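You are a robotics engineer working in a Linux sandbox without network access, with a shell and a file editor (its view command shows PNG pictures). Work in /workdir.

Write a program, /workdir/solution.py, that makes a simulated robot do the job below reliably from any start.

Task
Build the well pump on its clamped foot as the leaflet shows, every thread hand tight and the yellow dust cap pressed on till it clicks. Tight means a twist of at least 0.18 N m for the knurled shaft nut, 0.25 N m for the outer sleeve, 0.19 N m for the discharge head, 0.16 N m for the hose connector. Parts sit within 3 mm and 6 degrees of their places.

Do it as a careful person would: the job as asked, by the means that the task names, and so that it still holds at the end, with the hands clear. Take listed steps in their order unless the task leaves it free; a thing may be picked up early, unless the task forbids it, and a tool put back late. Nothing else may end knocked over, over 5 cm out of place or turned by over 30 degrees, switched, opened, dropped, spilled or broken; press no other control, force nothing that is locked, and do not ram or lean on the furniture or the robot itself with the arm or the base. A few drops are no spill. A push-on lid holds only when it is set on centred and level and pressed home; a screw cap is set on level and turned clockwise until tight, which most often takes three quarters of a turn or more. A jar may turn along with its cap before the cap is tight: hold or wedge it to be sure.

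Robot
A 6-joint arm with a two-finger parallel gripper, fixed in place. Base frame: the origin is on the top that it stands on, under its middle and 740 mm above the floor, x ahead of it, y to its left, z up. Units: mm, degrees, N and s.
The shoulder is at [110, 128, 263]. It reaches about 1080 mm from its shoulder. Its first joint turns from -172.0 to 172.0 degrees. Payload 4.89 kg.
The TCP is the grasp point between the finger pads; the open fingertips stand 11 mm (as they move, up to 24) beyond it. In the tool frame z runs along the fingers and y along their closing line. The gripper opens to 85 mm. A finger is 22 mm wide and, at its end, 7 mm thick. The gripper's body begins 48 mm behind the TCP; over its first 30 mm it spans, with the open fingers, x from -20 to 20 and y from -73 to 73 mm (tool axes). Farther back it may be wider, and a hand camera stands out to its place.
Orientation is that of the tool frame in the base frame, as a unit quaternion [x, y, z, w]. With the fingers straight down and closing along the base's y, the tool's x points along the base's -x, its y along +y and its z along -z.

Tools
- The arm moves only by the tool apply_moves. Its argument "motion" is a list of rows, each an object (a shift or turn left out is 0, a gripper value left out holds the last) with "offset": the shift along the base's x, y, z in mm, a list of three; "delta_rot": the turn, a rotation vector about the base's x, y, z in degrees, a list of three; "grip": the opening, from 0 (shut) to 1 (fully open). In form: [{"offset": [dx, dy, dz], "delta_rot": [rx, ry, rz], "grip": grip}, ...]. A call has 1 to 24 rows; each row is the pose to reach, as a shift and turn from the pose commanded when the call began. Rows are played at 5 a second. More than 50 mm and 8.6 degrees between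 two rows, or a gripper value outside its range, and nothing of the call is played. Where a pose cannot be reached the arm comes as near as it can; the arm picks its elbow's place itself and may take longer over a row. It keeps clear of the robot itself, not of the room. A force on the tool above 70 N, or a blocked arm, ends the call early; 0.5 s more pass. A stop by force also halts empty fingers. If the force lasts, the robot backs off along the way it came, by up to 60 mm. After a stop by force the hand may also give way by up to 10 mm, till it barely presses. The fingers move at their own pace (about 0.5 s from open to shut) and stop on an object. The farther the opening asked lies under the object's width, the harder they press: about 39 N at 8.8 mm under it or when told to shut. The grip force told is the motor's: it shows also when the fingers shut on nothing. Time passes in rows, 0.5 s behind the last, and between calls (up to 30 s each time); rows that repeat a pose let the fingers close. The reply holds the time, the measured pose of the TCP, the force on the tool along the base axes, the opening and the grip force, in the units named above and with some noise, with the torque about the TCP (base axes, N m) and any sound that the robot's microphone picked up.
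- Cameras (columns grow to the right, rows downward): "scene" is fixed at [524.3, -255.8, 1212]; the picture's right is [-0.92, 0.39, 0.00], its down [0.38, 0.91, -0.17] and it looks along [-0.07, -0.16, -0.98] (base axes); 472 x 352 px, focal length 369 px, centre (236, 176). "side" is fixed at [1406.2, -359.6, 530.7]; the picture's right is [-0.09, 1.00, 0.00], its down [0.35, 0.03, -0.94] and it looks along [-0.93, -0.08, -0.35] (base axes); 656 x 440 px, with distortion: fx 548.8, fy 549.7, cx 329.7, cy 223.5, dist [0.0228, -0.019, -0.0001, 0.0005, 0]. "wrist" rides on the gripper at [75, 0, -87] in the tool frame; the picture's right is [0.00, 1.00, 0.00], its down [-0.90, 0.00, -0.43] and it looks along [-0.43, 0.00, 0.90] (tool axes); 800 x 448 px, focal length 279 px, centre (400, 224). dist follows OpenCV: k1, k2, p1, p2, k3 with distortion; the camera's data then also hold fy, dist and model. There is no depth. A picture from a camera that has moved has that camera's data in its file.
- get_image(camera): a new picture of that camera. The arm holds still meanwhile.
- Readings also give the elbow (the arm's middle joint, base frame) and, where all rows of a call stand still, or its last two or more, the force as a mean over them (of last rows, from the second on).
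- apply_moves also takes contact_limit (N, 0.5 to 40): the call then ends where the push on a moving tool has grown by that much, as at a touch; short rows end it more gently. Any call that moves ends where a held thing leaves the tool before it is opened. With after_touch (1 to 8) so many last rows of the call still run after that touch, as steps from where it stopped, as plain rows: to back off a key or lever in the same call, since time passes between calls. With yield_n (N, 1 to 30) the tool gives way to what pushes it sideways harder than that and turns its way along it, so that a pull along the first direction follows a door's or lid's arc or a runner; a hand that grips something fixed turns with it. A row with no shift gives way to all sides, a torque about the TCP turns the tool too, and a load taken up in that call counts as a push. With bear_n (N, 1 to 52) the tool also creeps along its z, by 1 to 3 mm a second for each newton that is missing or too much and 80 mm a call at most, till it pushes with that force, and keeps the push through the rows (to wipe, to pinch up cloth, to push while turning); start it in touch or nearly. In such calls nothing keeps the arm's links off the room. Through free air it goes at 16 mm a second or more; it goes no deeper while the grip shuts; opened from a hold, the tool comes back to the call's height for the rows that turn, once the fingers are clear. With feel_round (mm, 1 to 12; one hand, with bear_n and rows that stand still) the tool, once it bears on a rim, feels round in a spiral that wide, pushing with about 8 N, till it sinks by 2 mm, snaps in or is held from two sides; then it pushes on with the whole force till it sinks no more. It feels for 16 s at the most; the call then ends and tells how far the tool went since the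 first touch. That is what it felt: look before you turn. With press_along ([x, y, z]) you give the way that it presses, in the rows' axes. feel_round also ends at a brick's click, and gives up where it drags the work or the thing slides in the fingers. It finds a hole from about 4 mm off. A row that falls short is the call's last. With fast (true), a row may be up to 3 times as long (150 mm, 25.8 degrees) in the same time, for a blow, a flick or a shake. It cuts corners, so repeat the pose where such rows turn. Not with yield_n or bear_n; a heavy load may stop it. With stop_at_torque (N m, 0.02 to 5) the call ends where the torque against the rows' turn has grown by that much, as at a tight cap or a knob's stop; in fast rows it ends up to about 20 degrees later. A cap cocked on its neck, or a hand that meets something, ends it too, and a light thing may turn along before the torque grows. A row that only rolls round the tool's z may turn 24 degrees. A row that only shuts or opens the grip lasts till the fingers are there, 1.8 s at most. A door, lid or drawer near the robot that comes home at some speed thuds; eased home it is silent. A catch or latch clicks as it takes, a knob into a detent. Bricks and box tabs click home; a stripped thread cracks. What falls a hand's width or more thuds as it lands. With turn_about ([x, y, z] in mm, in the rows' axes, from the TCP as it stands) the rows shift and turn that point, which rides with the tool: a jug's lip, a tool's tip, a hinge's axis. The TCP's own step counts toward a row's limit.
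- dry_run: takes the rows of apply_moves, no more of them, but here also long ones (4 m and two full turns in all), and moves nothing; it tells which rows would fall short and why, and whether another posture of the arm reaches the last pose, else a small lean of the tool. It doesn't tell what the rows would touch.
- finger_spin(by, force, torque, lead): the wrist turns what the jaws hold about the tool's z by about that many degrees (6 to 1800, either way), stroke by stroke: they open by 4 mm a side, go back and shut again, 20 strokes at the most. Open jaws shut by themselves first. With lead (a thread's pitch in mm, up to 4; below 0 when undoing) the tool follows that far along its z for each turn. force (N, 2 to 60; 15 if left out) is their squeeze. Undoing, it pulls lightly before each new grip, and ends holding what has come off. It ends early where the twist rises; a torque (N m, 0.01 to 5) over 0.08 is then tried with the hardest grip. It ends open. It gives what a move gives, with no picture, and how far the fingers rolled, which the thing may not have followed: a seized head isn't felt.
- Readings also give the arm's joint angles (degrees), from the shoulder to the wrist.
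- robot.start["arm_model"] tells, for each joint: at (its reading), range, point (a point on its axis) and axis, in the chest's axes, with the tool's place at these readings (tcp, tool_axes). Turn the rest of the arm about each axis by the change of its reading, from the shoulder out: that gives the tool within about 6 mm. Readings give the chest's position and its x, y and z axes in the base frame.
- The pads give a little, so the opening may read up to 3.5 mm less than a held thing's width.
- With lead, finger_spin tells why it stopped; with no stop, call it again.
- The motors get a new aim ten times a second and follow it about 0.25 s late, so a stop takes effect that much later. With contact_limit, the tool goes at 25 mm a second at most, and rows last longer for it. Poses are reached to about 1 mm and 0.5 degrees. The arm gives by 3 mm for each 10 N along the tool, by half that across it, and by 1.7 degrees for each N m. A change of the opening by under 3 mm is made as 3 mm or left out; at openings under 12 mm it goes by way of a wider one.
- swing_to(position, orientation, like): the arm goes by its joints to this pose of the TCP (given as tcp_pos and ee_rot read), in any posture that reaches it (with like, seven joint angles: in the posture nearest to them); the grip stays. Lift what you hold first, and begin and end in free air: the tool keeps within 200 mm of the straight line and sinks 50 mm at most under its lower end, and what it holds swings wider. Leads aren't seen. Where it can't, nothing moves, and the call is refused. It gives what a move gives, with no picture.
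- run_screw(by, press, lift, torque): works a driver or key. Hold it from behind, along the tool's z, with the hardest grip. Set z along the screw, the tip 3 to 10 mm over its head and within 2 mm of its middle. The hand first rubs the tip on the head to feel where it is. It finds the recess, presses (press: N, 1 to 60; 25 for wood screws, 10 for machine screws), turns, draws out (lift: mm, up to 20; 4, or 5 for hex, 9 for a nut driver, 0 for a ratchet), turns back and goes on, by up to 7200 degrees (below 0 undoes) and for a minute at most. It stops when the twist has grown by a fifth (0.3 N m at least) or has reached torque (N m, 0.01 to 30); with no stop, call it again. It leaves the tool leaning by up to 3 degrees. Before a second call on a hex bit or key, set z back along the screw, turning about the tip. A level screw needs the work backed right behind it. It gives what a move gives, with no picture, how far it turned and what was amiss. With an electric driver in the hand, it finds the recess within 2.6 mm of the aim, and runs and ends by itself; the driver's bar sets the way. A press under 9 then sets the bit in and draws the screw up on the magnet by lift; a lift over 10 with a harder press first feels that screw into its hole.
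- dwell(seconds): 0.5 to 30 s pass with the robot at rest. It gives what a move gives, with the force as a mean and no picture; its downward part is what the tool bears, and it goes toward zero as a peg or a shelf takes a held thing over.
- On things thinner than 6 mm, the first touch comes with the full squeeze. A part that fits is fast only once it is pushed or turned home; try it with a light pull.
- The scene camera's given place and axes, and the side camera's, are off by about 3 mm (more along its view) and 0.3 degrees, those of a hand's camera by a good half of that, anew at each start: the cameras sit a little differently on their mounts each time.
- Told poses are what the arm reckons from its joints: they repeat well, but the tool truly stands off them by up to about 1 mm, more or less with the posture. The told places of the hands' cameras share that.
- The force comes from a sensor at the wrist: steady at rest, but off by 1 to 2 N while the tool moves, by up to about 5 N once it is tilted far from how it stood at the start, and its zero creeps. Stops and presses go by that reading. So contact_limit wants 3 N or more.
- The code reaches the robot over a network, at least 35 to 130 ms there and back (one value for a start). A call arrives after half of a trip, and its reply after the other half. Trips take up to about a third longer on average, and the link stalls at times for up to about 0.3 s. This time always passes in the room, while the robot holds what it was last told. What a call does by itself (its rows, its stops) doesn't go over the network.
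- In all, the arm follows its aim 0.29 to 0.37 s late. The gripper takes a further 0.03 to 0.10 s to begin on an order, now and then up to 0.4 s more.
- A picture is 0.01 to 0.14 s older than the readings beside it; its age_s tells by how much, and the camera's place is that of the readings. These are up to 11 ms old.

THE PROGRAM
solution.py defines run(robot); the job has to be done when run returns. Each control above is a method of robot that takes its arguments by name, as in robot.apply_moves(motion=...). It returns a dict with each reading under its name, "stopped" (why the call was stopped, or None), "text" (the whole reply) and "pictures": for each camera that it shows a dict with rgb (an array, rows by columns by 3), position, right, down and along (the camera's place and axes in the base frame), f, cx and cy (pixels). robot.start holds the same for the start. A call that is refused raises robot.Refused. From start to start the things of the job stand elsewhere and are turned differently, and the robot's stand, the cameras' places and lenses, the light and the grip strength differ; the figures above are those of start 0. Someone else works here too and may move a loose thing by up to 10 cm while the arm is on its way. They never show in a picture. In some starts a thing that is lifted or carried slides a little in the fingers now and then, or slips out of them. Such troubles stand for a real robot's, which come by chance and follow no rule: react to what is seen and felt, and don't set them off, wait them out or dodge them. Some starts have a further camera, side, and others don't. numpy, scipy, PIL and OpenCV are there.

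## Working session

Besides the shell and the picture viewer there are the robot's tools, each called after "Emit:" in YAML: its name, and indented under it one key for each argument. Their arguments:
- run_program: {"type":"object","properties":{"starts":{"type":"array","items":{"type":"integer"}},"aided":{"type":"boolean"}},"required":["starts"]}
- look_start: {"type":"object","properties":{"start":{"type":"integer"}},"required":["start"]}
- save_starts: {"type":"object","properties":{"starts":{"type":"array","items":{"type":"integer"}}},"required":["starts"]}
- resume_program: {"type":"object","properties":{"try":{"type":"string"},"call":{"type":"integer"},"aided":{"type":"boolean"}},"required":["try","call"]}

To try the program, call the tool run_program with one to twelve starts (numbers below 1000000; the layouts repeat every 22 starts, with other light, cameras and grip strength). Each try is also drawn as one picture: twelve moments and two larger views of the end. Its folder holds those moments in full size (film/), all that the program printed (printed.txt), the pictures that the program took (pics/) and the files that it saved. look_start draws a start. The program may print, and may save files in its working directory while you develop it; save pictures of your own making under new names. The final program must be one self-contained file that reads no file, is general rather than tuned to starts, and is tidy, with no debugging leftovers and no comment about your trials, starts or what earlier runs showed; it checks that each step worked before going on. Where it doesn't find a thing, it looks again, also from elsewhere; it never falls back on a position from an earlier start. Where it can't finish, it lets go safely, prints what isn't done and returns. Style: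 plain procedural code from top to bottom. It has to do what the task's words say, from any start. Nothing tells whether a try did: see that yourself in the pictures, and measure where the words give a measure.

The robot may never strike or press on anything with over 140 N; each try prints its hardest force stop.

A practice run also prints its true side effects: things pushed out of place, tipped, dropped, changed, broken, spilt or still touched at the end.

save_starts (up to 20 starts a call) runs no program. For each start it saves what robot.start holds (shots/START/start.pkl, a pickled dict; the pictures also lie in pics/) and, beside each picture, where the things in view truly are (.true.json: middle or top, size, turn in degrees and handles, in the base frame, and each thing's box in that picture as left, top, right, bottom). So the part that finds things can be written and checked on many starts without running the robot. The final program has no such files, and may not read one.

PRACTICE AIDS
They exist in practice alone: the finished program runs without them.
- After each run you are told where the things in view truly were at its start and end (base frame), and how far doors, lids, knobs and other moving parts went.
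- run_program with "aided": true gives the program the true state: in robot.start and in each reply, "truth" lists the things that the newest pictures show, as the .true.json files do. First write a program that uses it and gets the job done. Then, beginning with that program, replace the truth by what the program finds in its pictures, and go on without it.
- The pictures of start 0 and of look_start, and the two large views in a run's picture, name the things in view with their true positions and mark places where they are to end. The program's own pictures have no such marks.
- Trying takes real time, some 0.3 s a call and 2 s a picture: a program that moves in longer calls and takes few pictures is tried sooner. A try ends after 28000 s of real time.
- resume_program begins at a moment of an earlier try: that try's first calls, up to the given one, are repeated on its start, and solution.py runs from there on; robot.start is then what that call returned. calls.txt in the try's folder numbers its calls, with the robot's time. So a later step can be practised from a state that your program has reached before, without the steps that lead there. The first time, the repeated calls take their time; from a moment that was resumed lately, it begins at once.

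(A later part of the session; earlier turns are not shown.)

Emit:
run_program:
  starts: [118,119,120,121,122,123,124,125,126,127,128,131]

```text
start 118: the program ran to its end; ended at 1355 s after 622 calls; force stops 0; side effects: none; picture: runs/039_start118/film.png
truly, at the start (base frame, mm): strainer ring middle [413.0, -353.0, 11.0], turned -44.0 degrees; stage impeller middle [338.0, -105.0, 5.0], turned -32.0 degrees; diffuser bowl middle [511.0, -216.0, 10.0], turned -21.0 degrees; stage impeller middle [646.0, -558.0, 5.0], turned 103.0 degrees; diffuser bowl middle [755.0, -578.0, 10.0], turned 87.0 degrees; stage impeller middle [532.0, -118.0, 5.0], turned 72.0 degrees; diffuser bowl middle [675.0, -382.0, 10.0], turned 12.0 degrees; stage impeller middle [735.0, -305.0, 5.0], turned 165.0 degrees; diffuser bowl middle [783.0, -365.0, 10.0], turned -50.0 degrees; bearing spider middle [653.0, -227.0, 6.0], turned 167.0 degrees; shaft bush middle [539.0, -409.0, 9.0], turned -125.0 degrees; valve poppet middle [451.0, -74.0, 17.0], turned 125.0 degrees; knurled shaft nut middle [545.0, -38.0, 5.0], turned -113.0 degrees; outer sleeve middle [292.0, 183.0, 30.0], turned 71.0 degrees; discharge head middle [405.0, 9.0, 18.0], turned -143.0 degrees; hose connector middle [303.0, -230.0, 16.0], turned -41.0 degrees
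truly, at the end (base frame, mm): strainer ring middle [431.0, -149.0, 33.0], turned -29.0 degrees; stage impeller middle [431.0, -149.0, 62.0], turned 15.0 degrees; diffuser bowl middle [431.0, -149.0, 64.0], turned -21.0 degrees; stage impeller middle [432.0, -149.0, 113.0], turned 137.0 degrees; diffuser bowl middle [431.0, -149.0, 115.0], turned -8.0 degrees; stage impeller middle [431.0, -149.0, 79.0], turned 13.0 degrees; diffuser bowl middle [431.0, -149.0, 81.0], turned 10.0 degrees; stage impeller middle [432.0, -149.0, 96.0], turned 135.0 degrees; diffuser bowl middle [432.0, -149.0, 98.0], turned -39.0 degrees; bearing spider middle [431.0, -149.0, 128.0], turned 143.0 degrees; shaft bush middle [431.0, -148.0, 134.0], turned -120.0 degrees; valve poppet middle [431.0, -149.0, 190.0], turned 51.0 degrees; knurled shaft nut middle [431.0, -148.0, 147.0], turned -135.0 degrees; outer sleeve middle [431.0, -148.0, 106.0], turned 166.0 degrees; discharge head middle [431.0, -148.0, 176.0], turned -155.0 degrees; hose connector middle [431.0, -148.0, 208.0], turned 95.0 degrees

start 119: the program ran to its end; ended at 1386 s after 588 calls; force stops 0; side effects: none; picture: runs/039_start119/film.png
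truly, at the start (base frame, mm): strainer ring middle [393.0, 41.0, 11.0], turned -103.0 degrees; stage impeller middle [566.0, -330.0, 5.0], turned 85.0 degrees; diffuser bowl middle [695.0, -92.0, 10.0], turned -65.0 degrees; stage impeller middle [860.0, -17.0, 5.0], turned 100.0 degrees; diffuser bowl middle [719.0, -295.0, 10.0], turned -48.0 degrees; stage impeller middle [569.0, -114.0, 5.0], turned 111.0 degrees; diffuser bowl middle [546.0, 17.0, 10.0], turned 142.0 degrees; stage impeller middle [694.0, -211.0, 5.0], turned 132.0 degrees; diffuser bowl middle [581.0, -220.0, 10.0], turned -78.0 degrees; bearing spider middle [407.0, -285.0, 6.0], turned -90.0 degrees; shaft bush middle [799.0, -40.0, 9.0], turned -35.0 degrees; valve poppet middle [234.0, -183.0, 17.0], turned -35.0 degrees; knurled shaft nut middle [237.0, -258.0, 5.0], turned 78.0 degrees; outer sleeve middle [235.0, -24.0, 30.0], turned 44.0 degrees; discharge head middle [389.0, -72.0, 18.0], turned 18.0 degrees; hose connector middle [344.0, -232.0, 16.0], turned 76.0 degrees
truly, at the end (base frame, mm): strainer ring middle [460.0, -150.0, 33.0], turned -118.0 degrees; stage impeller middle [460.0, -150.0, 79.0], turned 60.0 degrees; diffuser bowl middle [460.0, -150.0, 98.0], turned -80.0 degrees; stage impeller middle [460.0, -150.0, 113.0], turned 61.0 degrees; diffuser bowl middle [460.0, -150.0, 115.0], turned -63.0 degrees; stage impeller middle [460.0, -150.0, 62.0], turned 121.0 degrees; diffuser bowl middle [460.0, -149.0, 81.0], turned 112.0 degrees; stage impeller middle [460.0, -150.0, 96.0], turned 120.0 degrees; diffuser bowl middle [460.0, -150.0, 64.0], turned -83.0 degrees; bearing spider middle [460.0, -150.0, 128.0], turned -70.0 degrees; shaft bush middle [460.0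, -150.0, 134.0], turned -65.0 degrees; valve poppet middle [460.0, -150.0, 190.0], turned -30.0 degrees; knurled shaft nut middle [460.0, -150.0, 147.0], turned 41.0 degrees; outer sleeve middle [460.0, -150.0, 106.0], turned 138.0 degrees; discharge head middle [460.0, -150.0, 176.0], turned 48.0 degrees; hose connector middle [460.0, -150.0, 208.0], turned 169.0 degrees

start 120: the program ran to its end; ended at 1232 s after 527 calls; force stops 0; side effects: none; picture: runs/039_start120/film.png
truly, at the start (base frame, mm): strainer ring middle [300.0, -240.0, 11.0], turned 35.0 degrees; stage impeller middle [691.0, -217.0, 5.0], turned -23.0 degrees; diffuser bowl middle [398.0, -267.0, 10.0], turned -51.0 degrees; stage impeller middle [631.0, -448.0, 5.0], turned 8.0 degrees; diffuser bowl middle [578.0, -297.0, 10.0], turned 64.0 degrees; stage impeller middle [611.0, -45.0, 5.0], turned -116.0 degrees; diffuser bowl middle [752.0, -369.0, 10.0], turned -55.0 degrees; stage impeller middle [633.0, -552.0, 5.0], turned -12.0 degrees; diffuser bowl middle [857.0, -304.0, 10.0], turned -1.0 degrees; bearing spider middle [777.0, -469.0, 6.0], turned 37.0 degrees; shaft bush middle [564.0, -378.0, 9.0], turned -86.0 degrees; valve poppet middle [453.0, -10.0, 17.0], turned -177.0 degrees; knurled shaft nut middle [513.0, -209.0, 5.0], turned 51.0 degrees; outer sleeve middle [282.0, 134.0, 30.0], turned 179.0 degrees; discharge head middle [502.0, 69.0, 18.0], turned 77.0 degrees; hose connector middle [557.0, -175.0, 16.0], turned 150.0 degrees
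truly, at the end (base frame, mm): strainer ring middle [432.0, -149.0, 33.0], turned 65.0 degrees; stage impeller middle [432.0, -149.0, 79.0], turned -46.0 degrees; diffuser bowl middle [432.0, -149.0, 64.0], turned -21.0 degrees; stage impeller middle [432.0, -149.0, 96.0], turned 15.0 degrees; diffuser bowl middle [432.0, -149.0, 81.0], turned 64.0 degrees; stage impeller middle [432.0, -149.0, 62.0], turned -164.0 degrees; diffuser bowl middle [432.0, -149.0, 98.0], turned -56.0 degrees; stage impeller middle [432.0, -149.0, 113.0], turned 14.0 degrees; diffuser bowl middle [431.0, -149.0, 115.0], turned 43.0 degrees; bearing spider middle [432.0, -149.0, 128.0], turned 97.0 degrees; shaft bush middle [432.0, -149.0, 134.0], turned -72.0 degrees; valve poppet middle [432.0, -148.0, 190.0], turned 168.0 degrees; knurled shaft nut middle [431.0, -148.0, 147.0], turned -44.0 degrees; outer sleeve middle [431.0, -148.0, 106.0], turned 158.0 degrees; discharge head middle [431.0, -148.0, 176.0], turned 50.0 degrees; hose connector middle [431.0, -148.0, 208.0], turned -10.0 degrees

start 121: the program ran to its end; ended at 1261 s after 523 calls; force stops 0; side effects: none; picture: runs/039_start121/film.png
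truly, at the start (base frame, mm): strainer ring middle [229.0, -752.0, 11.0], turned -74.0 degrees; stage impeller middle [418.0, -860.0, 5.0], turned -87.0 degrees; diffuser bowl middle [420.0, -936.0, 10.0], turned -63.0 degrees; stage impeller middle [198.0, -357.0, 5.0], turned 100.0 degrees; diffuser bowl middle [156.0, -616.0, 10.0], turned -157.0 degrees; stage impeller middle [382.0, -793.0, 5.0], turned -97.0 degrees; diffuser bowl middle [298.0, -589.0, 10.0], turned -16.0 degrees; stage impeller middle [382.0, -611.0, 5.0], turned 118.0 degrees; diffuser bowl middle [227.0, -903.0, 10.0], turned 40.0 degrees; bearing spider middle [387.0, -502.0, 6.0], turned 45.0 degrees; shaft bush middle [382.0, -731.0, 9.0], turned 58.0 degrees; valve poppet middle [393.0, -84.0, 16.0], turned -3.0 degrees; knurled shaft nut middle [266.0, -321.0, 5.0], turned -98.0 degrees; outer sleeve middle [363.0, -315.0, 29.0], turned -47.0 degrees; discharge head middle [203.0, -172.0, 17.0], turned 107.0 degrees; hose connector middle [424.0, -162.0, 16.0], turned 135.0 degrees
truly, at the end (base frame, mm): strainer ring middle [300.0, -410.0, 33.0], turned -59.0 degrees; stage impeller middle [300.0, -410.0, 113.0], turned 149.0 degrees; diffuser bowl middle [300.0, -409.0, 115.0], turned 84.0 degrees; stage impeller middle [300.0, -410.0, 62.0], turned 90.0 degrees; diffuser bowl middle [300.0, -409.0, 81.0], turned -129.0 degrees; stage impeller middle [300.0, -410.0, 96.0], turned -27.0 degrees; diffuser bowl middle [300.0, -410.0, 64.0], turned -17.0 degrees; stage impeller middle [300.0, -410.0, 79.0], turned 90.0 degrees; diffuser bowl middle [300.0, -409.0, 98.0], turned -52.0 degrees; bearing spider middle [300.0, -410.0, 128.0], turned 38.0 degrees; shaft bush middle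 [300.0, -409.0, 134.0], turned 54.0 degrees; valve poppet middle [300.0, -410.0, 190.0], turned -33.0 degrees; knurled shaft nut middle [300.0, -410.0, 147.0], turned -73.0 degrees; outer sleeve middle [300.0, -410.0, 106.0], turned 117.0 degrees; discharge head middle [300.0, -410.0, 176.0], turned 59.0 degrees; hose connector middle [300.0, -410.0, 208.0], turned -12.0 degrees

start 122: the program ran to its end; ended at 263 s after 128 calls; force stops 0; side effects: none; picture: runs/039_start122/film.png
truly, at the start (base frame, mm): strainer ring middle [120.0, -292.0, 11.0], turned -65.0 degrees; stage impeller middle [30.0, -464.0, 5.0], turned 179.0 degrees; diffuser bowl middle [202.0, -463.0, 10.0], turned -75.0 degrees; stage impeller middle [212.0, -709.0, 5.0], turned -65.0 degrees; diffuser bowl middle [186.0, -784.0, 10.0], turned 177.0 degrees; stage impeller middle [-52.0, -684.0, 5.0], turned -71.0 degrees; diffuser bowl middle [174.0, -577.0, 10.0], turned -83.0 degrees; stage impeller middle [-2.0, -857.0, 5.0], turned -46.0 degrees; diffuser bowl middle [304.0, -694.0, 10.0], turned -83.0 degrees; bearing spider middle [18.0, -737.0, 6.0], turned 173.0 degrees; shaft bush middle [123.0, -710.0, 9.0], turned 97.0 degrees; valve poppet middle [291.0, -207.0, 17.0], turned 134.0 degrees; knurled shaft nut middle [136.0, -486.0, 5.0], turned 158.0 degrees; outer sleeve middle [-70.0, -364.0, 30.0], turned -168.0 degrees; discharge head middle [273.0, -335.0, 18.0], turned -154.0 degrees; hose connector middle [3.0, -541.0, 16.0], turned -167.0 degrees
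truly, at the end (base frame, mm): strainer ring middle [120.0, -292.0, 11.0], turned -65.0 degrees; stage impeller middle [30.0, -464.0, 5.0], turned 179.0 degrees; diffuser bowl middle [202.0, -463.0, 10.0], turned -75.0 degrees; stage impeller middle [212.0, -709.0, 5.0], turned -65.0 degrees; diffuser bowl middle [186.0, -784.0, 10.0], turned 177.0 degrees; stage impeller middle [-52.0, -684.0, 5.0], turned -71.0 degrees; diffuser bowl middle [174.0, -577.0, 10.0], turned -83.0 degrees; stage impeller middle [-2.0, -857.0, 5.0], turned -46.0 degrees; diffuser bowl middle [304.0, -694.0, 10.0], turned -83.0 degrees; bearing spider middle [18.0, -737.0, 6.0], turned 173.0 degrees; shaft bush middle [123.0, -710.0, 9.0], turned 97.0 degrees; valve poppet middle [291.0, -207.0, 17.0], turned 134.0 degrees; knurled shaft nut middle [136.0, -486.0, 5.0], turned 158.0 degrees; outer sleeve middle [265.0, -577.0, 30.0], turned -4.0 degrees; discharge head middle [273.0, -335.0, 18.0], turned -154.0 degrees; hose connector middle [3.0, -541.0, 16.0], turned -167.0 degrees

start 123: the program ran to its end; ended at 1452 s after 645 calls; force stops 0; side effects: none; picture: runs/039_start123/film.png
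truly, at the start (base frame, mm): strainer ring middle [341.0, -721.0, 11.0], turned 124.0 degrees; stage impeller middle [189.0, -683.0, 5.0], turned -89.0 degrees; diffuser bowl middle [462.0, -458.0, 10.0], turned 143.0 degrees; stage impeller middle [379.0, -332.0, 5.0], turned -54.0 degrees; diffuser bowl middle [249.0, -281.0, 10.0], turned 115.0 degrees; stage impeller middle [482.0, -654.0, 5.0], turned 117.0 degrees; diffuser bowl middle [321.0, -817.0, 10.0], turned -72.0 degrees; stage impeller middle [494.0, -807.0, 5.0], turned -112.0 degrees; diffuser bowl middle [244.0, -613.0, 10.0], turned 7.0 degrees; bearing spider middle [376.0, -519.0, 6.0], turned 119.0 degrees; shaft bush middle [471.0, -528.0, 9.0], turned -44.0 degrees; valve poppet middle [343.0, -87.0, 16.0], turned 151.0 degrees; knurled shaft nut middle [150.0, -354.0, 5.0], turned -39.0 degrees; outer sleeve middle [467.0, -324.0, 29.0], turned 78.0 degrees; discharge head middle [466.0, -212.0, 17.0], turned -55.0 degrees; hose connector middle [231.0, -496.0, 16.0], turned -26.0 degrees
truly, at the end (base frame, mm): strainer ring middle [299.0, -410.0, 33.0], turned 124.0 degrees; stage impeller middle [300.0, -410.0, 79.0], turned -87.0 degrees; diffuser bowl middle [300.0, -410.0, 81.0], turned 36.0 degrees; stage impeller middle [300.0, -410.0, 62.0], turned 30.0 degrees; diffuser bowl middle [300.0, -410.0, 64.0], turned 129.0 degrees; stage impeller middle [300.0, -410.0, 96.0], turned 90.0 degrees; diffuser bowl middle [300.0, -410.0, 115.0], turned -15.0 degrees; stage impeller middle [300.0, -410.0, 113.0], turned -28.0 degrees; diffuser bowl middle [299.0, -410.0, 98.0], turned 19.0 degrees; bearing spider middle [300.0, -409.0, 128.0], turned 83.0 degrees; shaft bush middle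 [300.0, -409.0, 134.0], turned -65.0 degrees; valve poppet middle [300.0, -410.0, 190.0], turned 121.0 degrees; knurled shaft nut middle [300.0, -410.0, 147.0], turned -15.0 degrees; outer sleeve middle [300.0, -410.0, 106.0], turned 65.0 degrees; discharge head middle [300.0, -410.0, 176.0], turned -80.0 degrees; hose connector middle [300.0, -410.0, 207.0], turned 7.0 degrees

start 124: the program ran to its end; ended at 1418 s after 603 calls; force stops 0; side effects: none; picture: runs/039_start124/film.png
truly, at the start (base frame, mm): strainer ring middle [261.0, -517.0, 11.0], turned 12.0 degrees; stage impeller middle [461.0, -516.0, 5.0], turned -50.0 degrees; diffuser bowl middle [319.0, -784.0, 10.0], turned 84.0 degrees; stage impeller middle [191.0, -659.0, 5.0], turned -39.0 degrees; diffuser bowl middle [367.0, -667.0, 10.0], turned -92.0 degrees; stage impeller middle [490.0, -431.0, 5.0], turned 165.0 degrees; diffuser bowl middle [191.0, -778.0, 10.0], turned 55.0 degrees; stage impeller middle [346.0, -920.0, 5.0], turned -52.0 degrees; diffuser bowl middle [371.0, -580.0, 10.0], turned 12.0 degrees; bearing spider middle [438.0, -908.0, 6.0], turned 22.0 degrees; shaft bush middle [417.0, -371.0, 9.0], turned 90.0 degrees; valve poppet middle [238.0, -384.0, 16.0], turned -88.0 degrees; knurled shaft nut middle [136.0, -492.0, 5.0], turned 63.0 degrees; outer sleeve middle [242.0, -221.0, 29.0], turned -77.0 degrees; discharge head middle [119.0, -342.0, 17.0], turned -159.0 degrees; hose connector middle [393.0, -115.0, 16.0], turned -83.0 degrees
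truly, at the end (base frame, mm): strainer ring middle [300.0, -410.0, 33.0], turned 11.0 degrees; stage impeller middle [300.0, -410.0, 79.0], turned -89.0 degrees; diffuser bowl middle [300.0, -410.0, 98.0], turned 126.0 degrees; stage impeller middle [300.0, -410.0, 96.0], turned -35.0 degrees; diffuser bowl middle [300.0, -411.0, 81.0], turned -94.0 degrees; stage impeller middle [300.0, -410.0, 62.0], turned 156.0 degrees; diffuser bowl middle [300.0, -410.0, 115.0], turned 64.0 degrees; stage impeller middle [300.0, -410.0, 113.0], turned 89.0 degrees; diffuser bowl middle [300.0, -410.0, 64.0], turned 10.0 degrees; bearing spider middle [300.0, -410.0, 128.0], turned 136.0 degrees; shaft bush middle [300.0, -409.0, 134.0], turned 69.0 degrees; valve poppet middle [300.0, -410.0, 190.0], turned 59.0 degrees; knurled shaft nut middle [300.0, -410.0, 147.0], turned 28.0 degrees; outer sleeve middle [300.0, -410.0, 106.0], turned 23.0 degrees; discharge head middle [300.0, -410.0, 176.0], turned -125.0 degrees; hose connector middle [300.0, -410.0, 207.0], turned 33.0 degrees

start 125: the program ran to its end; ended at 1335 s after 563 calls; force stops 0; side effects: none; picture: runs/039_start125/film.png
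truly, at the start (base frame, mm): strainer ring middle [502.0, -166.0, 11.0], turned 84.0 degrees; stage impeller middle [650.0, -609.0, 5.0], turned -48.0 degrees; diffuser bowl middle [637.0, -168.0, 10.0], turned 178.0 degrees; stage impeller middle [809.0, -598.0, 5.0], turned 134.0 degrees; diffuser bowl middle [637.0, -321.0, 10.0], turned 36.0 degrees; stage impeller middle [598.0, -435.0, 5.0], turned 49.0 degrees; diffuser bowl middle [573.0, -504.0, 10.0], turned -131.0 degrees; stage impeller middle [492.0, -376.0, 5.0], turned -83.0 degrees; diffuser bowl middle [681.0, -408.0, 10.0], turned -25.0 degrees; bearing spider middle [753.0, -245.0, 6.0], turned 13.0 degrees; shaft bush middle [451.0, -321.0, 9.0], turned 92.0 degrees; valve poppet middle [441.0, -84.0, 17.0], turned -70.0 degrees; knurled shaft nut middle [343.0, -320.0, 5.0], turned -148.0 degrees; outer sleeve middle [258.0, -188.0, 30.0], turned 164.0 degrees; discharge head middle [551.0, -80.0, 18.0], turned -109.0 degrees; hose connector middle [395.0, -280.0, 16.0], turned 17.0 degrees
truly, at the end (base frame, mm): strainer ring middle [432.0, -220.0, 33.0], turned -6.0 degrees; stage impeller middle [432.0, -219.0, 96.0], turned -105.0 degrees; diffuser bowl middle [432.0, -220.0, 64.0], turned -150.0 degrees; stage impeller middle [431.0, -219.0, 113.0], turned -104.0 degrees; diffuser bowl middle [432.0, -220.0, 81.0], turned 21.0 degrees; stage impeller middle [432.0, -219.0, 79.0], turned 77.0 degrees; diffuser bowl middle [432.0, -219.0, 115.0], turned -132.0 degrees; stage impeller middle [432.0, -219.0, 62.0], turned -105.0 degrees; diffuser bowl middle [432.0, -219.0, 98.0], turned -41.0 degrees; bearing spider middle [431.0, -219.0, 128.0], turned -5.0 degrees; shaft bush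 middle [431.0, -219.0, 134.0], turned 104.0 degrees; valve poppet middle [432.0, -219.0, 190.0], turned -84.0 degrees; knurled shaft nut middle [431.0, -219.0, 147.0], turned -135.0 degrees; outer sleeve middle [431.0, -219.0, 106.0], turned 96.0 degrees; discharge head middle [431.0, -219.0, 176.0], turned -133.0 degrees; hose connector middle [431.0, -219.0, 208.0], turned 97.0 degrees

start 126: the program ran to its end; ended at 1459 s after 628 calls; force stops 0; side effects: none; picture: runs/039_start126/film.png
truly, at the start (base frame, mm): strainer ring middle [388.0, -257.0, 11.0], turned -157.0 degrees; stage impeller middle [235.0, -566.0, 5.0], turned -47.0 degrees; diffuser bowl middle [423.0, -553.0, 10.0], turned 159.0 degrees; stage impeller middle [449.0, -430.0, 5.0], turned 100.0 degrees; diffuser bowl middle [191.0, -383.0, 10.0], turned -113.0 degrees; stage impeller middle [367.0, -673.0, 5.0], turned -112.0 degrees; diffuser bowl middle [193.0, -677.0, 10.0], turned 41.0 degrees; stage impeller middle [420.0, -831.0, 5.0], turned 129.0 degrees; diffuser bowl middle [271.0, -766.0, 10.0], turned -100.0 degrees; bearing spider middle [491.0, -714.0, 6.0], turned -10.0 degrees; shaft bush middle [309.0, -490.0, 9.0], turned -61.0 degrees; valve poppet middle [151.0, -239.0, 16.0], turned 0.0 degrees; knurled shaft nut middle [371.0, -147.0, 5.0], turned -6.0 degrees; outer sleeve middle [325.0, -406.0, 29.0], turned 3.0 degrees; discharge head middle [381.0, -48.0, 17.0], turned -7.0 degrees; hose connector middle [501.0, -334.0, 16.0], turned -38.0 degrees
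truly, at the end (base frame, mm): strainer ring middle [298.0, -309.0, 33.0], turned 144.0 degrees; stage impeller middle [299.0, -310.0, 79.0], turned -32.0 degrees; diffuser bowl middle [299.0, -310.0, 81.0], turned 160.0 degrees; stage impeller middle [299.0, -310.0, 62.0], turned 91.0 degrees; diffuser bowl middle [299.0, -310.0, 64.0], turned -113.0 degrees; stage impeller middle [299.0, -310.0, 96.0], turned -92.0 degrees; diffuser bowl middle [299.0, -310.0, 98.0], turned 57.0 degrees; stage impeller middle [299.0, -310.0, 113.0], turned -150.0 degrees; diffuser bowl middle [299.0, -310.0, 115.0], turned -100.0 degrees; bearing spider middle [299.0, -310.0, 128.0], turned 21.0 degrees; shaft bush middle [299.0, -310.0, 133.0], turned -60.0 degrees; valve poppet middle [298.0, -309.0, 190.0], turned 6.0 degrees; knurled shaft nut middle [299.0, -309.0, 147.0], turned -93.0 degrees; outer sleeve middle [299.0, -309.0, 106.0], turned 100.0 degrees; discharge head middle [299.0, -309.0, 176.0], turned -46.0 degrees; hose connector middle [299.0, -309.0, 207.0], turned 33.0 degrees

start 127: the program ran to its end; ended at 1405 s after 598 calls; force stops 0; side effects: none; picture: runs/039_start127/film.png
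truly, at the start (base frame, mm): strainer ring middle [617.0, -153.0, 11.0], turned 143.0 degrees; stage impeller middle [384.0, 72.0, 5.0], turned 8.0 degrees; diffuser bowl middle [604.0, -10.0, 10.0], turned -20.0 degrees; stage impeller middle [899.0, -226.0, 5.0], turned 11.0 degrees; diffuser bowl middle [462.0, 78.0, 10.0], turned 102.0 degrees; stage impeller middle [934.0, -34.0, 5.0], turned 82.0 degrees; diffuser bowl middle [818.0, -224.0, 10.0], turned -175.0 degrees; stage impeller middle [755.0, -103.0, 5.0], turned 3.0 degrees; diffuser bowl middle [704.0, 44.0, 10.0], turned 81.0 degrees; bearing spider middle [847.0, -51.0, 6.0], turned -78.0 degrees; shaft bush middle [1022.0, -29.0, 9.0], turned 3.0 degrees; valve poppet middle [532.0, -31.0, 17.0], turned -128.0 degrees; knurled shaft nut middle [418.0, -185.0, 5.0], turned 100.0 degrees; outer sleeve middle [416.0, -84.0, 30.0], turned 85.0 degrees; discharge head middle [269.0, -23.0, 18.0], turned 9.0 degrees; hose connector middle [300.0, -165.0, 16.0], turned -38.0 degrees
truly, at the end (base frame, mm): strainer ring middle [510.0, -101.0, 33.0], turned 143.0 degrees; stage impeller middle [510.0, -100.0, 62.0], turned 0.0 degrees; diffuser bowl middle [510.0, -101.0, 64.0], turned -50.0 degrees; stage impeller middle [510.0, -100.0, 96.0], turned -62.0 degrees; diffuser bowl middle [510.0, -101.0, 81.0], turned 87.0 degrees; stage impeller middle [510.0, -100.0, 113.0], turned 118.0 degrees; diffuser bowl middle [511.0, -100.0, 115.0], turned -175.0 degrees; stage impeller middle [510.0, -100.0, 79.0], turned 0.0 degrees; diffuser bowl middle [510.0, -100.0, 98.0], turned 66.0 degrees; bearing spider middle [510.0, -100.0, 128.0], turned -92.0 degrees; shaft bush middle [510.0, -100.0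, 134.0], turned 93.0 degrees; valve poppet middle [510.0, -101.0, 190.0], turned -177.0 degrees; knurled shaft nut middle [510.0, -100.0, 147.0], turned 57.0 degrees; outer sleeve middle [510.0, -100.0, 106.0], turned 138.0 degrees; discharge head middle [510.0, -100.0, 176.0], turned 24.0 degrees; hose connector middle [510.0, -100.0, 208.0], turned 33.0 degrees

start 128: the program ran to its end; ended at 1296 s after 795 calls; force stops 0; side effects: none; picture: runs/039_start128/film.png
truly, at the start (base frame, mm): strainer ring middle [393.0, -541.0, 11.0], turned 104.0 degrees; stage impeller middle [239.0, -585.0, 5.0], turned 103.0 degrees; diffuser bowl middle [448.0, -425.0, 10.0], turned -72.0 degrees; stage impeller middle [557.0, -493.0, 5.0], turned 11.0 degrees; diffuser bowl middle [499.0, -812.0, 10.0], turned 71.0 degrees; stage impeller middle [376.0, -338.0, 5.0], turned 120.0 degrees; diffuser bowl middle [472.0, -621.0, 10.0], turned 130.0 degrees; stage impeller middle [624.0, -690.0, 5.0], turned -46.0 degrees; diffuser bowl middle [597.0, -566.0, 10.0], turned 80.0 degrees; bearing spider middle [222.0, -478.0, 6.0], turned -6.0 degrees; shaft bush middle [507.0, -693.0, 9.0], turned 34.0 degrees; valve poppet middle [366.0, -404.0, 17.0], turned -29.0 degrees; knurled shaft nut middle [89.0, -291.0, 5.0], turned -120.0 degrees; outer sleeve middle [202.0, -370.0, 30.0], turned -133.0 degrees; discharge head middle [217.0, -229.0, 18.0], turned 15.0 degrees; hose connector middle [524.0, -374.0, 16.0], turned -64.0 degrees
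truly, at the end (base frame, mm): strainer ring middle [290.0, -432.0, 33.0], turned 89.0 degrees; stage impeller middle [290.0, -431.0, 79.0], turned 135.0 degrees; diffuser bowl middle [290.0, -432.0, 64.0], turned -86.0 degrees; stage impeller middle [290.0, -431.0, 96.0], turned 15.0 degrees; diffuser bowl middle [291.0, -431.0, 115.0], turned -48.0 degrees; stage impeller middle [290.0, -432.0, 62.0], turned 136.0 degrees; diffuser bowl middle [290.0, -432.0, 81.0], turned 116.0 degrees; stage impeller middle [290.0, -431.0, 113.0], turned 14.0 degrees; diffuser bowl middle [290.0, -431.0, 98.0], turned 66.0 degrees; bearing spider middle [290.0, -431.0, 128.0], turned 40.0 degrees; shaft bush middle [290.0, -431.0, 134.0], turned 50.0 degrees; valve poppet middle [366.0, -404.0, 17.0], turned -29.0 degrees; knurled shaft nut middle [89.0, -291.0, 5.0], turned -120.0 degrees; outer sleeve middle [489.0, -531.0, 30.0], turned 24.0 degrees; discharge head middle [217.0, -229.0, 18.0], turned 15.0 degrees; hose connector middle [524.0, -374.0, 16.0], turned -64.0 degrees

start 131: the program ran to its end; ended at 1450 s after 633 calls; force stops 0; side effects: none; picture: runs/039_start131/film.png
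truly, at the start (base frame, mm): strainer ring middle [615.0, -186.0, 11.0], turned 142.0 degrees; stage impeller middle [553.0, 62.0, 5.0], turned 114.0 degrees; diffuser bowl middle [721.0, -183.0, 10.0], turned -93.0 degrees; stage impeller middle [614.0, -94.0, 5.0], turned -115.0 degrees; diffuser bowl middle [748.0, 98.0, 10.0], turned -43.0 degrees; stage impeller middle [895.0, -50.0, 5.0], turned 18.0 degrees; diffuser bowl middle [718.0, -61.0, 10.0], turned -59.0 degrees; stage impeller middle [820.0, -44.0, 5.0], turned 21.0 degrees; diffuser bowl middle [1000.0, -46.0, 10.0], turned -59.0 degrees; bearing spider middle [596.0, -284.0, 6.0], turned -76.0 degrees; shaft bush middle [893.0, -223.0, 9.0], turned 136.0 degrees; valve poppet middle [613.0, -27.0, 17.0], turned 159.0 degrees; knurled shaft nut middle [416.0, -148.0, 5.0], turned 83.0 degrees; outer sleeve middle [452.0, -251.0, 30.0], turned 41.0 degrees; discharge head middle [184.0, -87.0, 18.0], turned -156.0 degrees; hose connector middle [480.0, -34.0, 16.0], turned -113.0 degrees
truly, at the end (base frame, mm): strainer ring middle [510.0, -101.0, 33.0], turned 143.0 degrees; stage impeller middle [510.0, -100.0, 79.0], turned 120.0 degrees; diffuser bowl middle [511.0, -100.0, 81.0], turned -95.0 degrees; stage impeller middle [510.0, -100.0, 62.0], turned -120.0 degrees; diffuser bowl middle [510.0, -100.0, 98.0], turned -74.0 degrees; stage impeller middle [510.0, -100.0, 113.0], turned 58.0 degrees; diffuser bowl middle [511.0, -100.0, 64.0], turned -75.0 degrees; stage impeller middle [510.0, -100.0, 96.0], turned 0.0 degrees; diffuser bowl middle [510.0, -101.0, 115.0], turned 14.0 degrees; bearing spider middle [510.0, -100.0, 128.0], turned -131.0 degrees; shaft bush middle [510.0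, -100.0, 134.0], turned 179.0 degrees; valve poppet middle [510.0, -100.0, 190.0], turned 143.0 degrees; knurled shaft nut middle [510.0, -100.0, 147.0], turned 1.0 degrees; outer sleeve middle [510.0, -100.0, 106.0], turned 89.0 degrees; discharge head middle [510.0, -100.0, 176.0], turned 168.0 degrees; hose connector middle [510.0, -100.0, 208.0], turned 63.0 degrees
```

```bash
cd /workdir; ./sm 039; ./pr 039_start122 200 | head -50; echo =====; ./pr 039_start128 190 | awk '/DONE 11/{f=1} f' | head -60
```

```text
039_start118: retries 0 lost  early  | The pump is built.
039_start119: retries 2 lost connector  early sleeve  | The pump is built.
039_start120: retries 0 lost  early  | The pump is built.
039_start121: retries 0 lost  early  | The pump is built.
039_start122: retries 1 lost  early sleeve cap  | Stopped: the arm finds no way to look over the bench. Not fitted: stra
039_start123: retries 2 lost connector  early  | The pump is built.
039_start124: retries 1 lost spider  early  | The pump is built.
039_start125: retries 1 lost  early connector  | The pump is built.
039_start126: retries 2 lost nut  early poppet sleeve poppet  | The pump is built.
039_start127: retries 1 lost bush  early sleeve  | The pump is built.
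039_start128: retries 10 lost  early sleeve  | Stopped: the knurled shaft nut couldn't be fitted. Not fitted: knurled
039_start131: retries 2 lost ring spider  early connector  | The pump is built.
leaflet [-122.56 -702.51   84.36] 1.93
    t 1.8 [-259.7, -720.5, 456.7] F [-0.3, -0.2, 0.4] g 85.2 0.0  ["out of reach, approached as far as the arm can: row 3 (row 3: the arm would meet the robot's body; short by 11.0 mm and 0.0 degrees)
foot 0.91 [  99.01 -409.77   87.52]
calib [  99.84 -410.59    0.08    0.29    2.28   -0.01    0.      0.04] res [ 0.01 -0.04 -0.04  0.04  0.02 -0.08 -0.02  0.22  0.02 -0.18  0.01  0.04]
17 bus 1.00/-1 hea 1.00/-1 spi 0.97/-1 pop 0.97/-1 imp 0.97/-1 imp 0.97/-1 imp 0.97/-1 rin 0.96/-1 bow 0.96/-1 bow 0.95/-1 bow 0.94/-1 bow 0.94/-1 nut 0.91/-1 imp 0.88/-1 sle 0.85/-1 con 0.85/-1 cap 0
EARLY outer sleeve [ -63.03 -372.51   29.5 ]
band [ -68.19 -368.51  192.73] 0.23
PICK outer sleeve [  -7.71 -354.85   29.5 ] -167.27 40.0 -11.44
PUT [ 261.71 -576.17    0.  ] 26.5 tilt 89.79
   L5 t 89.9 part [ 162.  -104.    29.6] F [2.8, -1.2, -1.2] g 58.0 42.1 TOUCH 
EARLY dust cap [  37.09 -370.33    8.5 ]
rim [ 0.2   0.16 -8.5 ] 0.09 0.85
PICK dust cap [  37.29 -370.18    0.  ] 0.0 -10.0 1.06
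    t 114.6 [42.5, -371.6, 77.4] F [0.1, -1.6, 1.0] g 41.2 0.0  ["out of reach, approached as far as the arm can: row 7 (row 7: the arm would meet the robot's body; short by 4.0 mm and 2.0 degrees)"]
PICK dust cap [  37.29 -370.18    0.  ] 180.0 10.0 -1.38
    t 118.5 [42.2, -371.6, 80.5] F [0.1, -2.0, 0.7] g 35.2 0.1  ["out of reach, approached as far as the arm can: row 1 (row 1: the arm would meet the robot's body; short by 33.0 mm and 0.0 degrees)"]
PICK dust cap [  37.29 -370.18    0.  ] 0.0 -10.0 -2.27
    t 120.0 [42.2, -371.6, 80.5] F [0.0, -1.9, 0.6] g 35.2 0.1  ["out of reach, approached as far as the arm can: row 1 (row 1: the arm would meet the robot's body; short by 6.0 mm and 2.0 degrees)"]
PICK dust cap [  37.29 -370.18    0.  ] 180.0 10.0 -1.38
    t 123.0 [42.2, -371.6, 80.5] F [0.4, -2.1, 0.6] g 35.2 0.1  ["out of reach, approached as far as the arm can: row 1 (row 1: the arm would meet the robot's body; short by 35.0 mm and 0.0 degrees)"]
PICK dust cap [  37.29 -370.18    0.  ] 0.0 -10.0 -2.27
    t 124.6 [42.2, -371.6, 80.5] F [0.1, -1.9, 0.5] g 35.2 0.0  ["out of reach, approached as far as the arm can: row 1 (row 1: the arm would meet the robot's body; short by 6.0 mm and 2.0 degrees)"]
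PICK dust cap [  37.29 -370.18    0.  ] 170.0 10.0 -2.86
    t 128.0 [42.2, -371.6, 80.5] F [0.0, -2.0, 0.5] g 35.2 0.0  ["out of reach, approached as far as the arm can: row 1 (row 1: the arm would meet the robot's body; short by 37.0 mm and 0.0 degrees)"]
RETRY
    t 131.2 [42.2, -371.6, 80.5] F [0.0, -1.9, 0.7] g 84.8 0.1  ["out of reach, approached as far as the arm can: row 1 (row 1: the arm would meet the robot's body; short by 40.0 mm and 0.0 degrees)"]
    t 132.8 [42.2, -371.6, 80.5] F [0.1, -1.8, 0.7] g 84.8 0.0  ["out of reach, approached as far as the arm can: row 1 (row 1: the arm would meet the robot's body; short by 34.0 mm and 0.0 degrees)"]
    t 134.4 [42.2, -371.6, 80.5] F [0.2, -1.9, 0.6] g 84.8 0.1  ["out of reach, approached as far as the arm can: row 1 (row 1: the arm would meet the robot's body; short by 37.0 mm and 0.0 degrees)"]
    t 136.4 [42.2, -371.6, 80.5] F [0.0, -1.8, 0.6] g 84.8 0.1  ["out of reach, approached as far as the arm can: row 1 (row 1: the arm would meet the robot's body; short by 40.0 mm and 0.0 degrees)"]
    t 138.2 [42.2, -371.6, 80.5] F [-0.1, -2.0, 0.6] g 84.8 0.1  ["out of reach, approached as far as the arm can: row 1 (row 1: the arm would meet the robot's body; short by 40.0 mm and 0.0 degrees)"
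    t 140.2 [42.2, -371.6, 80.5] F [0.1, -2.0, 0.7] g 84.8 0.1  ["out of reach, approached as far as the arm can: row 1 (row 1: the arm would meet the robot's body; short by 38.0 mm and 0.0 degrees)"]
    t 142.1 [42.2, -371.6, 80.5] F [0.2, -2.0, 0.6] g 84.8 0.0  ["out of reach, approached as far as the arm can: row 1 (row 1: the arm would meet the robot's body; short by 40.0 mm and 0.0 degrees)"]
    t 144.0 [42.2, -371.6, 80.5] F [0.1, -1.9, 0.6] g 84.8 0.1  ["out of reach, approached as far as the arm can: row 1 (row 1: the arm would meet the robot's body; short by 40.0 mm and 0.0 degrees)"]
    t 145.9 [42.2, -371.6, 80.5] F [0.0, -2.1, 0.6] g 84.8 0.2  ["out of reach, approached as far as the arm can: row 1 (row 1: the arm would meet the robot's body; short by 40.0 mm and 0.0 degrees)"]
    t 147.9 [42.2, -371.6, 80.5] F [0.0, -1.9, 0.5] g 84.8 0.0  ["out of reach, approached as far as the arm can: row 1 (row 1: the arm would meet the robot's body; short by 35.0 mm and 0.0 degrees)"]
    t 149.9 [42.2, -371.6, 80.5] F [0.2, -1.9, 0.6] g 84.8 0.0  ["out of reach, approached as far as the arm can: row 1 (row 1: the arm would meet the robot's body; short by 35.0 mm and 0.0 degrees)"]
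    t 151.9 [42.2, -371.6, 80.5] F [0.1, -2.1, 0.7] g 84.8 0.1  ["out of reach, approached as far as the arm can: row 1 (row 1: the arm would meet the robot's body; short by 35.0 mm and 0.0 degrees)"]
    t 153.8 [42.2, -371.6, 80.5] F [-0.1, -1.9, 0.6] g 84.8 0.0  ["out of reach, approached as far as the arm can: row 1 (row 1: the arm would meet the robot's body; short by 35.0 mm and 0.0 degrees)"
    t 155.8 [42.2, -371.6, 80.5] F [0.1, -2.0, 0.6] g 84.8 0.0  ["out of reach, approached as far as the arm can: row 1 (row 1: the arm would meet the robot's body; short by 35.0 mm and 0.0 degrees)"]
    t 157.7 [42.2, -371.6, 80.5] F [-0.2, -2.0, 0.6] g 84.8 0.1  ["out of reach, approached as far as the arm can: row 1 (row 1: the arm would meet the robot's body; short by 35.0 mm and 0.0 degrees)"
    t 159.4 [42.2, -371.6, 80.5] F [0.2, -1.8, 0.6] g 84.8 0.1  ["out of reach, approached as far as the arm can: row 1 (row 1: the arm would meet the robot's body; short by 38.0 mm and 0.0 degrees)"]
    t 161.2 [42.2, -371.6, 80.5] F [0.1, -1.9, 0.7] g 84.8 0.1  ["out of reach, approached as far as the arm can: row 1 (row 1: the arm would meet the robot's body; short by 38.0 mm and 0.0 degrees)"]
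    t 163.0 [42.2, -371.6, 80.5] F [0.2, -1.9, 0.5] g 84.8 0.0  ["out of reach, approached as far as the arm can: row 1 (row 1: the arm would meet the robot's body; short by 38.0 mm and 0.0 degrees)"]
    t 165.2 [42.2, -371.6, 80.5] F [0.0, -1.9, 0.8] g 84.8 0.0  ["out of reach, approached as far as the arm can: row 1 (row 1: the arm would meet the robot's body; short by 29.0 mm and 0.0 degrees)"]
    t 167.4 [42.2, -371.6, 80.5] F [0.0, -1.9, 0.6] g 84.8 0.1  ["out of reach, approached as far as the arm can: row 1 (row 1: the arm would meet the robot's body; short by 29.0 mm and 0.0 degrees)"]
    t 169.3 [42.2, -371.6, 80.5] F [-0.1, -2.0, 0.6] g 84.8 0.1  ["out of reach, approached as far as the arm can: row 1 (row 1: the arm would meet the robot's body; short by 29.0 mm and 0.0 degrees)"
    t 172.1 [42.2, -371.6, 80.5] F [-0.1, -2.0, 0.7] g 84.8 0.1  ["out of reach, approached as far as the arm can: row 1 (row 1: the arm would meet the robot's body; short by 29.0 mm and 0.0 degrees)"
    t 174.3 [42.2, -371.6, 80.5] F [0.1, -2.0, 0.8] g 84.8 0.1  ["out of reach, approached as far as the arm can: row 1 (row 1: the arm would meet the robot's body; short by 40.0 mm and 0.0 degrees)"]
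    t 176.3 [42.2, -371.6, 80.5] F [0.0, -1.7, 0.8] g 84.8 0.0  ["out of reach, approached as far as the arm can: row 1 (row 1: the arm would meet the robot's body; short by 40.0 mm and 0.0 degrees)"]
no route [  42.2 -371.6   80.5] [  12.32 -269.47  340.45]
=====
== DONE 11 t 483.3
rim [-1.1   0.19 -5.  ] -0.43 0.93
PICK knurled shaft nut [  88.89 -292.04    0.  ] 210.0 0.0 2.52
no route [  98.79 -323.05  135.51] [  88.89 -292.04   70.2 ]
RETRY
6 sle 1.00/-1 hea 1.00/-1 nut 1.00/-1 pop 0.94/-1 cap 0.90/-1 con 0.85/-1
rim [-0.3  -0.23 -5.  ] -0.43 0.94
PICK knurled shaft nut [  88.9  -291.52    0.  ] 330.0 0.0 1.71
no route [ 117.34 -307.03  135.55] [  88.9  -291.52   70.2 ]
RETRY
6 sle 1.00/-1 hea 1.00/-1 nut 0.99/-1 pop 0.93/-1 cap 0.90/-1 con 0.85/-1
rim [-0.73 -0.24 -5.  ] -0.39 0.88
PICK knurled shaft nut [  88.66 -291.53    0.  ] 150.0 0.0 1.2
no route [ 117.74 -307.07  135.35] [  88.66 -291.53   70.2 ]
RETRY
6 sle 1.00/-1 hea 1.00/-1 nut 1.00/-1 pop 0.93/-1 cap 0.90/-1 con 0.85/-1
EXAMINED knurled shaft nut [  88.53 -291.7     5.  ] tilt 0.01 low -0.0 match 0.9 3
rim [ 0.39 -0.17 -5.  ] -0.44 0.94
PICK knurled shaft nut [  88.92 -291.87    0.  ] 140.0 0.0 0.87
   L6 t 615.4 [89.4, -291.8, 37.4] F [-0.2, 0.6, 0.9] g 40.3 0.0  ["out of reach, approached as far as the arm can: row 4 (row 4: the arm would meet the robot's body; short by 3.0 mm and 0.0
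RETRY
6 sle 1.00/-1 hea 1.00/-1 nut 1.00/-1 pop 0.93/-1 cap 0.90/-1 con 0.85/-1
6 hea 1.00/-1 nut 1.00/-1 sle 1.00/-1 pop 0.98/-1 cap 0.98/-1 con 0.85/-1
EXAMINED knurled shaft nut [  88.42 -291.56    5.01] tilt 0.03 low 0.0 match 0.91 3
rim [ 0.41 -0.03 -5.  ] -0.43 0.92
PICK knurled shaft nut [  88.83 -291.59    0.  ] 210.0 0.0 2.73
no route [ 111.66 -313.94  135.51] [  88.83 -291.59   70.2 ]
RETRY
6 sle 1.00/-1 hea 1.00/-1 nut 1.00/-1 pop 0.93/-1 cap 0.90/-1 con 0.85/-1
6 nut 1.00/-1 hea 1.00/-1 sle 1.00/-1 cap 0.98/-1 pop 0.97/-1 con 0.85/-1
EXAMINED knurled shaft nut [  88.7  -291.61    5.01] tilt 0.07 low -0.0 match 0.91 3
rim [ 0.06 -0.03 -5.  ] -0.41 0.9
PICK knurled shaft nut [  88.76 -291.64    0.  ] 330.0 0.0 1.6
no route [ 111.99 -314.2   135.51] [  88.76 -291.64   70.2 ]
PICK knurled shaft nut [  88.76 -291.64    0.  ] 130.0 0.0 0.68
no route [ 111.99 -314.2   135.51] [  88.76 -291.64   70.2 ]
PICK knurled shaft nut [  88.76 -291.64    0.  ] 120.0 0.0 0.43
no route [ 111.99 -314.2   135.51] [  88.76 -291.64   70.2 ]
PICK knurled shaft nut [  88.76 -291.64    0.  ] 110.0 0.0 0.18
no route [ 111.99 -314.2   135.51] [  88.76 -291.64   70.2 ]
PICK knurled shaft nut [  88.76 -291.64    0.  ] 30.0 0.0 0.1
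no route [ 111.99 -314.2   135.51] [  88.76 -291.64   70.2 ]
PICK knurled shaft nut [  88.76 -291.64    0.  ] 100.0 0.0 -0.07
no route [ 111.99 -314.2   135.51] [  88.76 -291.64   70.2 ]
RETRY
6 sle 1.00/-1 hea 1.00/-1 nut 1.00/-1 pop 0.94/-1 cap 0.90/-1 con 0.85/-1
6 nut 1.00/-1 hea 1.00/-1 sle 1.00/-1 cap 0.99/-1 pop 0.97/-1 con 0.85/-1
EXAMINED knurled shaft nut [  88.64 -291.5     5.02] tilt 0.1 low -0.0 match 0.91 3
rim [ 0.   -0.14 -5.  ] -0.42 0.9
PICK knurled shaft nut [  88.64 -291.64    0.  ] 210.0 0.0 2.63
no route [ 112.03 -313.94  135.31] [  88.64 -291.64   70.2 ]
PICK knurled shaft nut [  88.64 -291.64    0.  ] 330.0 0.0 1.55
no route [ 112.03 -313.94  135.31] [  88.64 -291.64   70.2 ]
PICK knurled shaft nut [  88.64 -291.64    0.  ] 150.0 0.0 1.13
no route [ 112.03 -313.94  135.31] [  88.64 -291.64   70.2 ]
PICK knurled shaft nut [  88.64 -291.64    0.  ] 140.0 0.0 0.88
no route [ 112.03 -313.94  135.31] [  88.64 -291.64   70.2 ]
PICK knurled shaft nut [  88.64 -291.64    0.  ] 130.0 0.0 0.63
no route [ 112.03 -313.94  135.31] [  88.64 -291.64   70.2 ]
PICK knurled shaft nut [  88.64 -291.64    0.  ] 120.0 0.0 0.38
```

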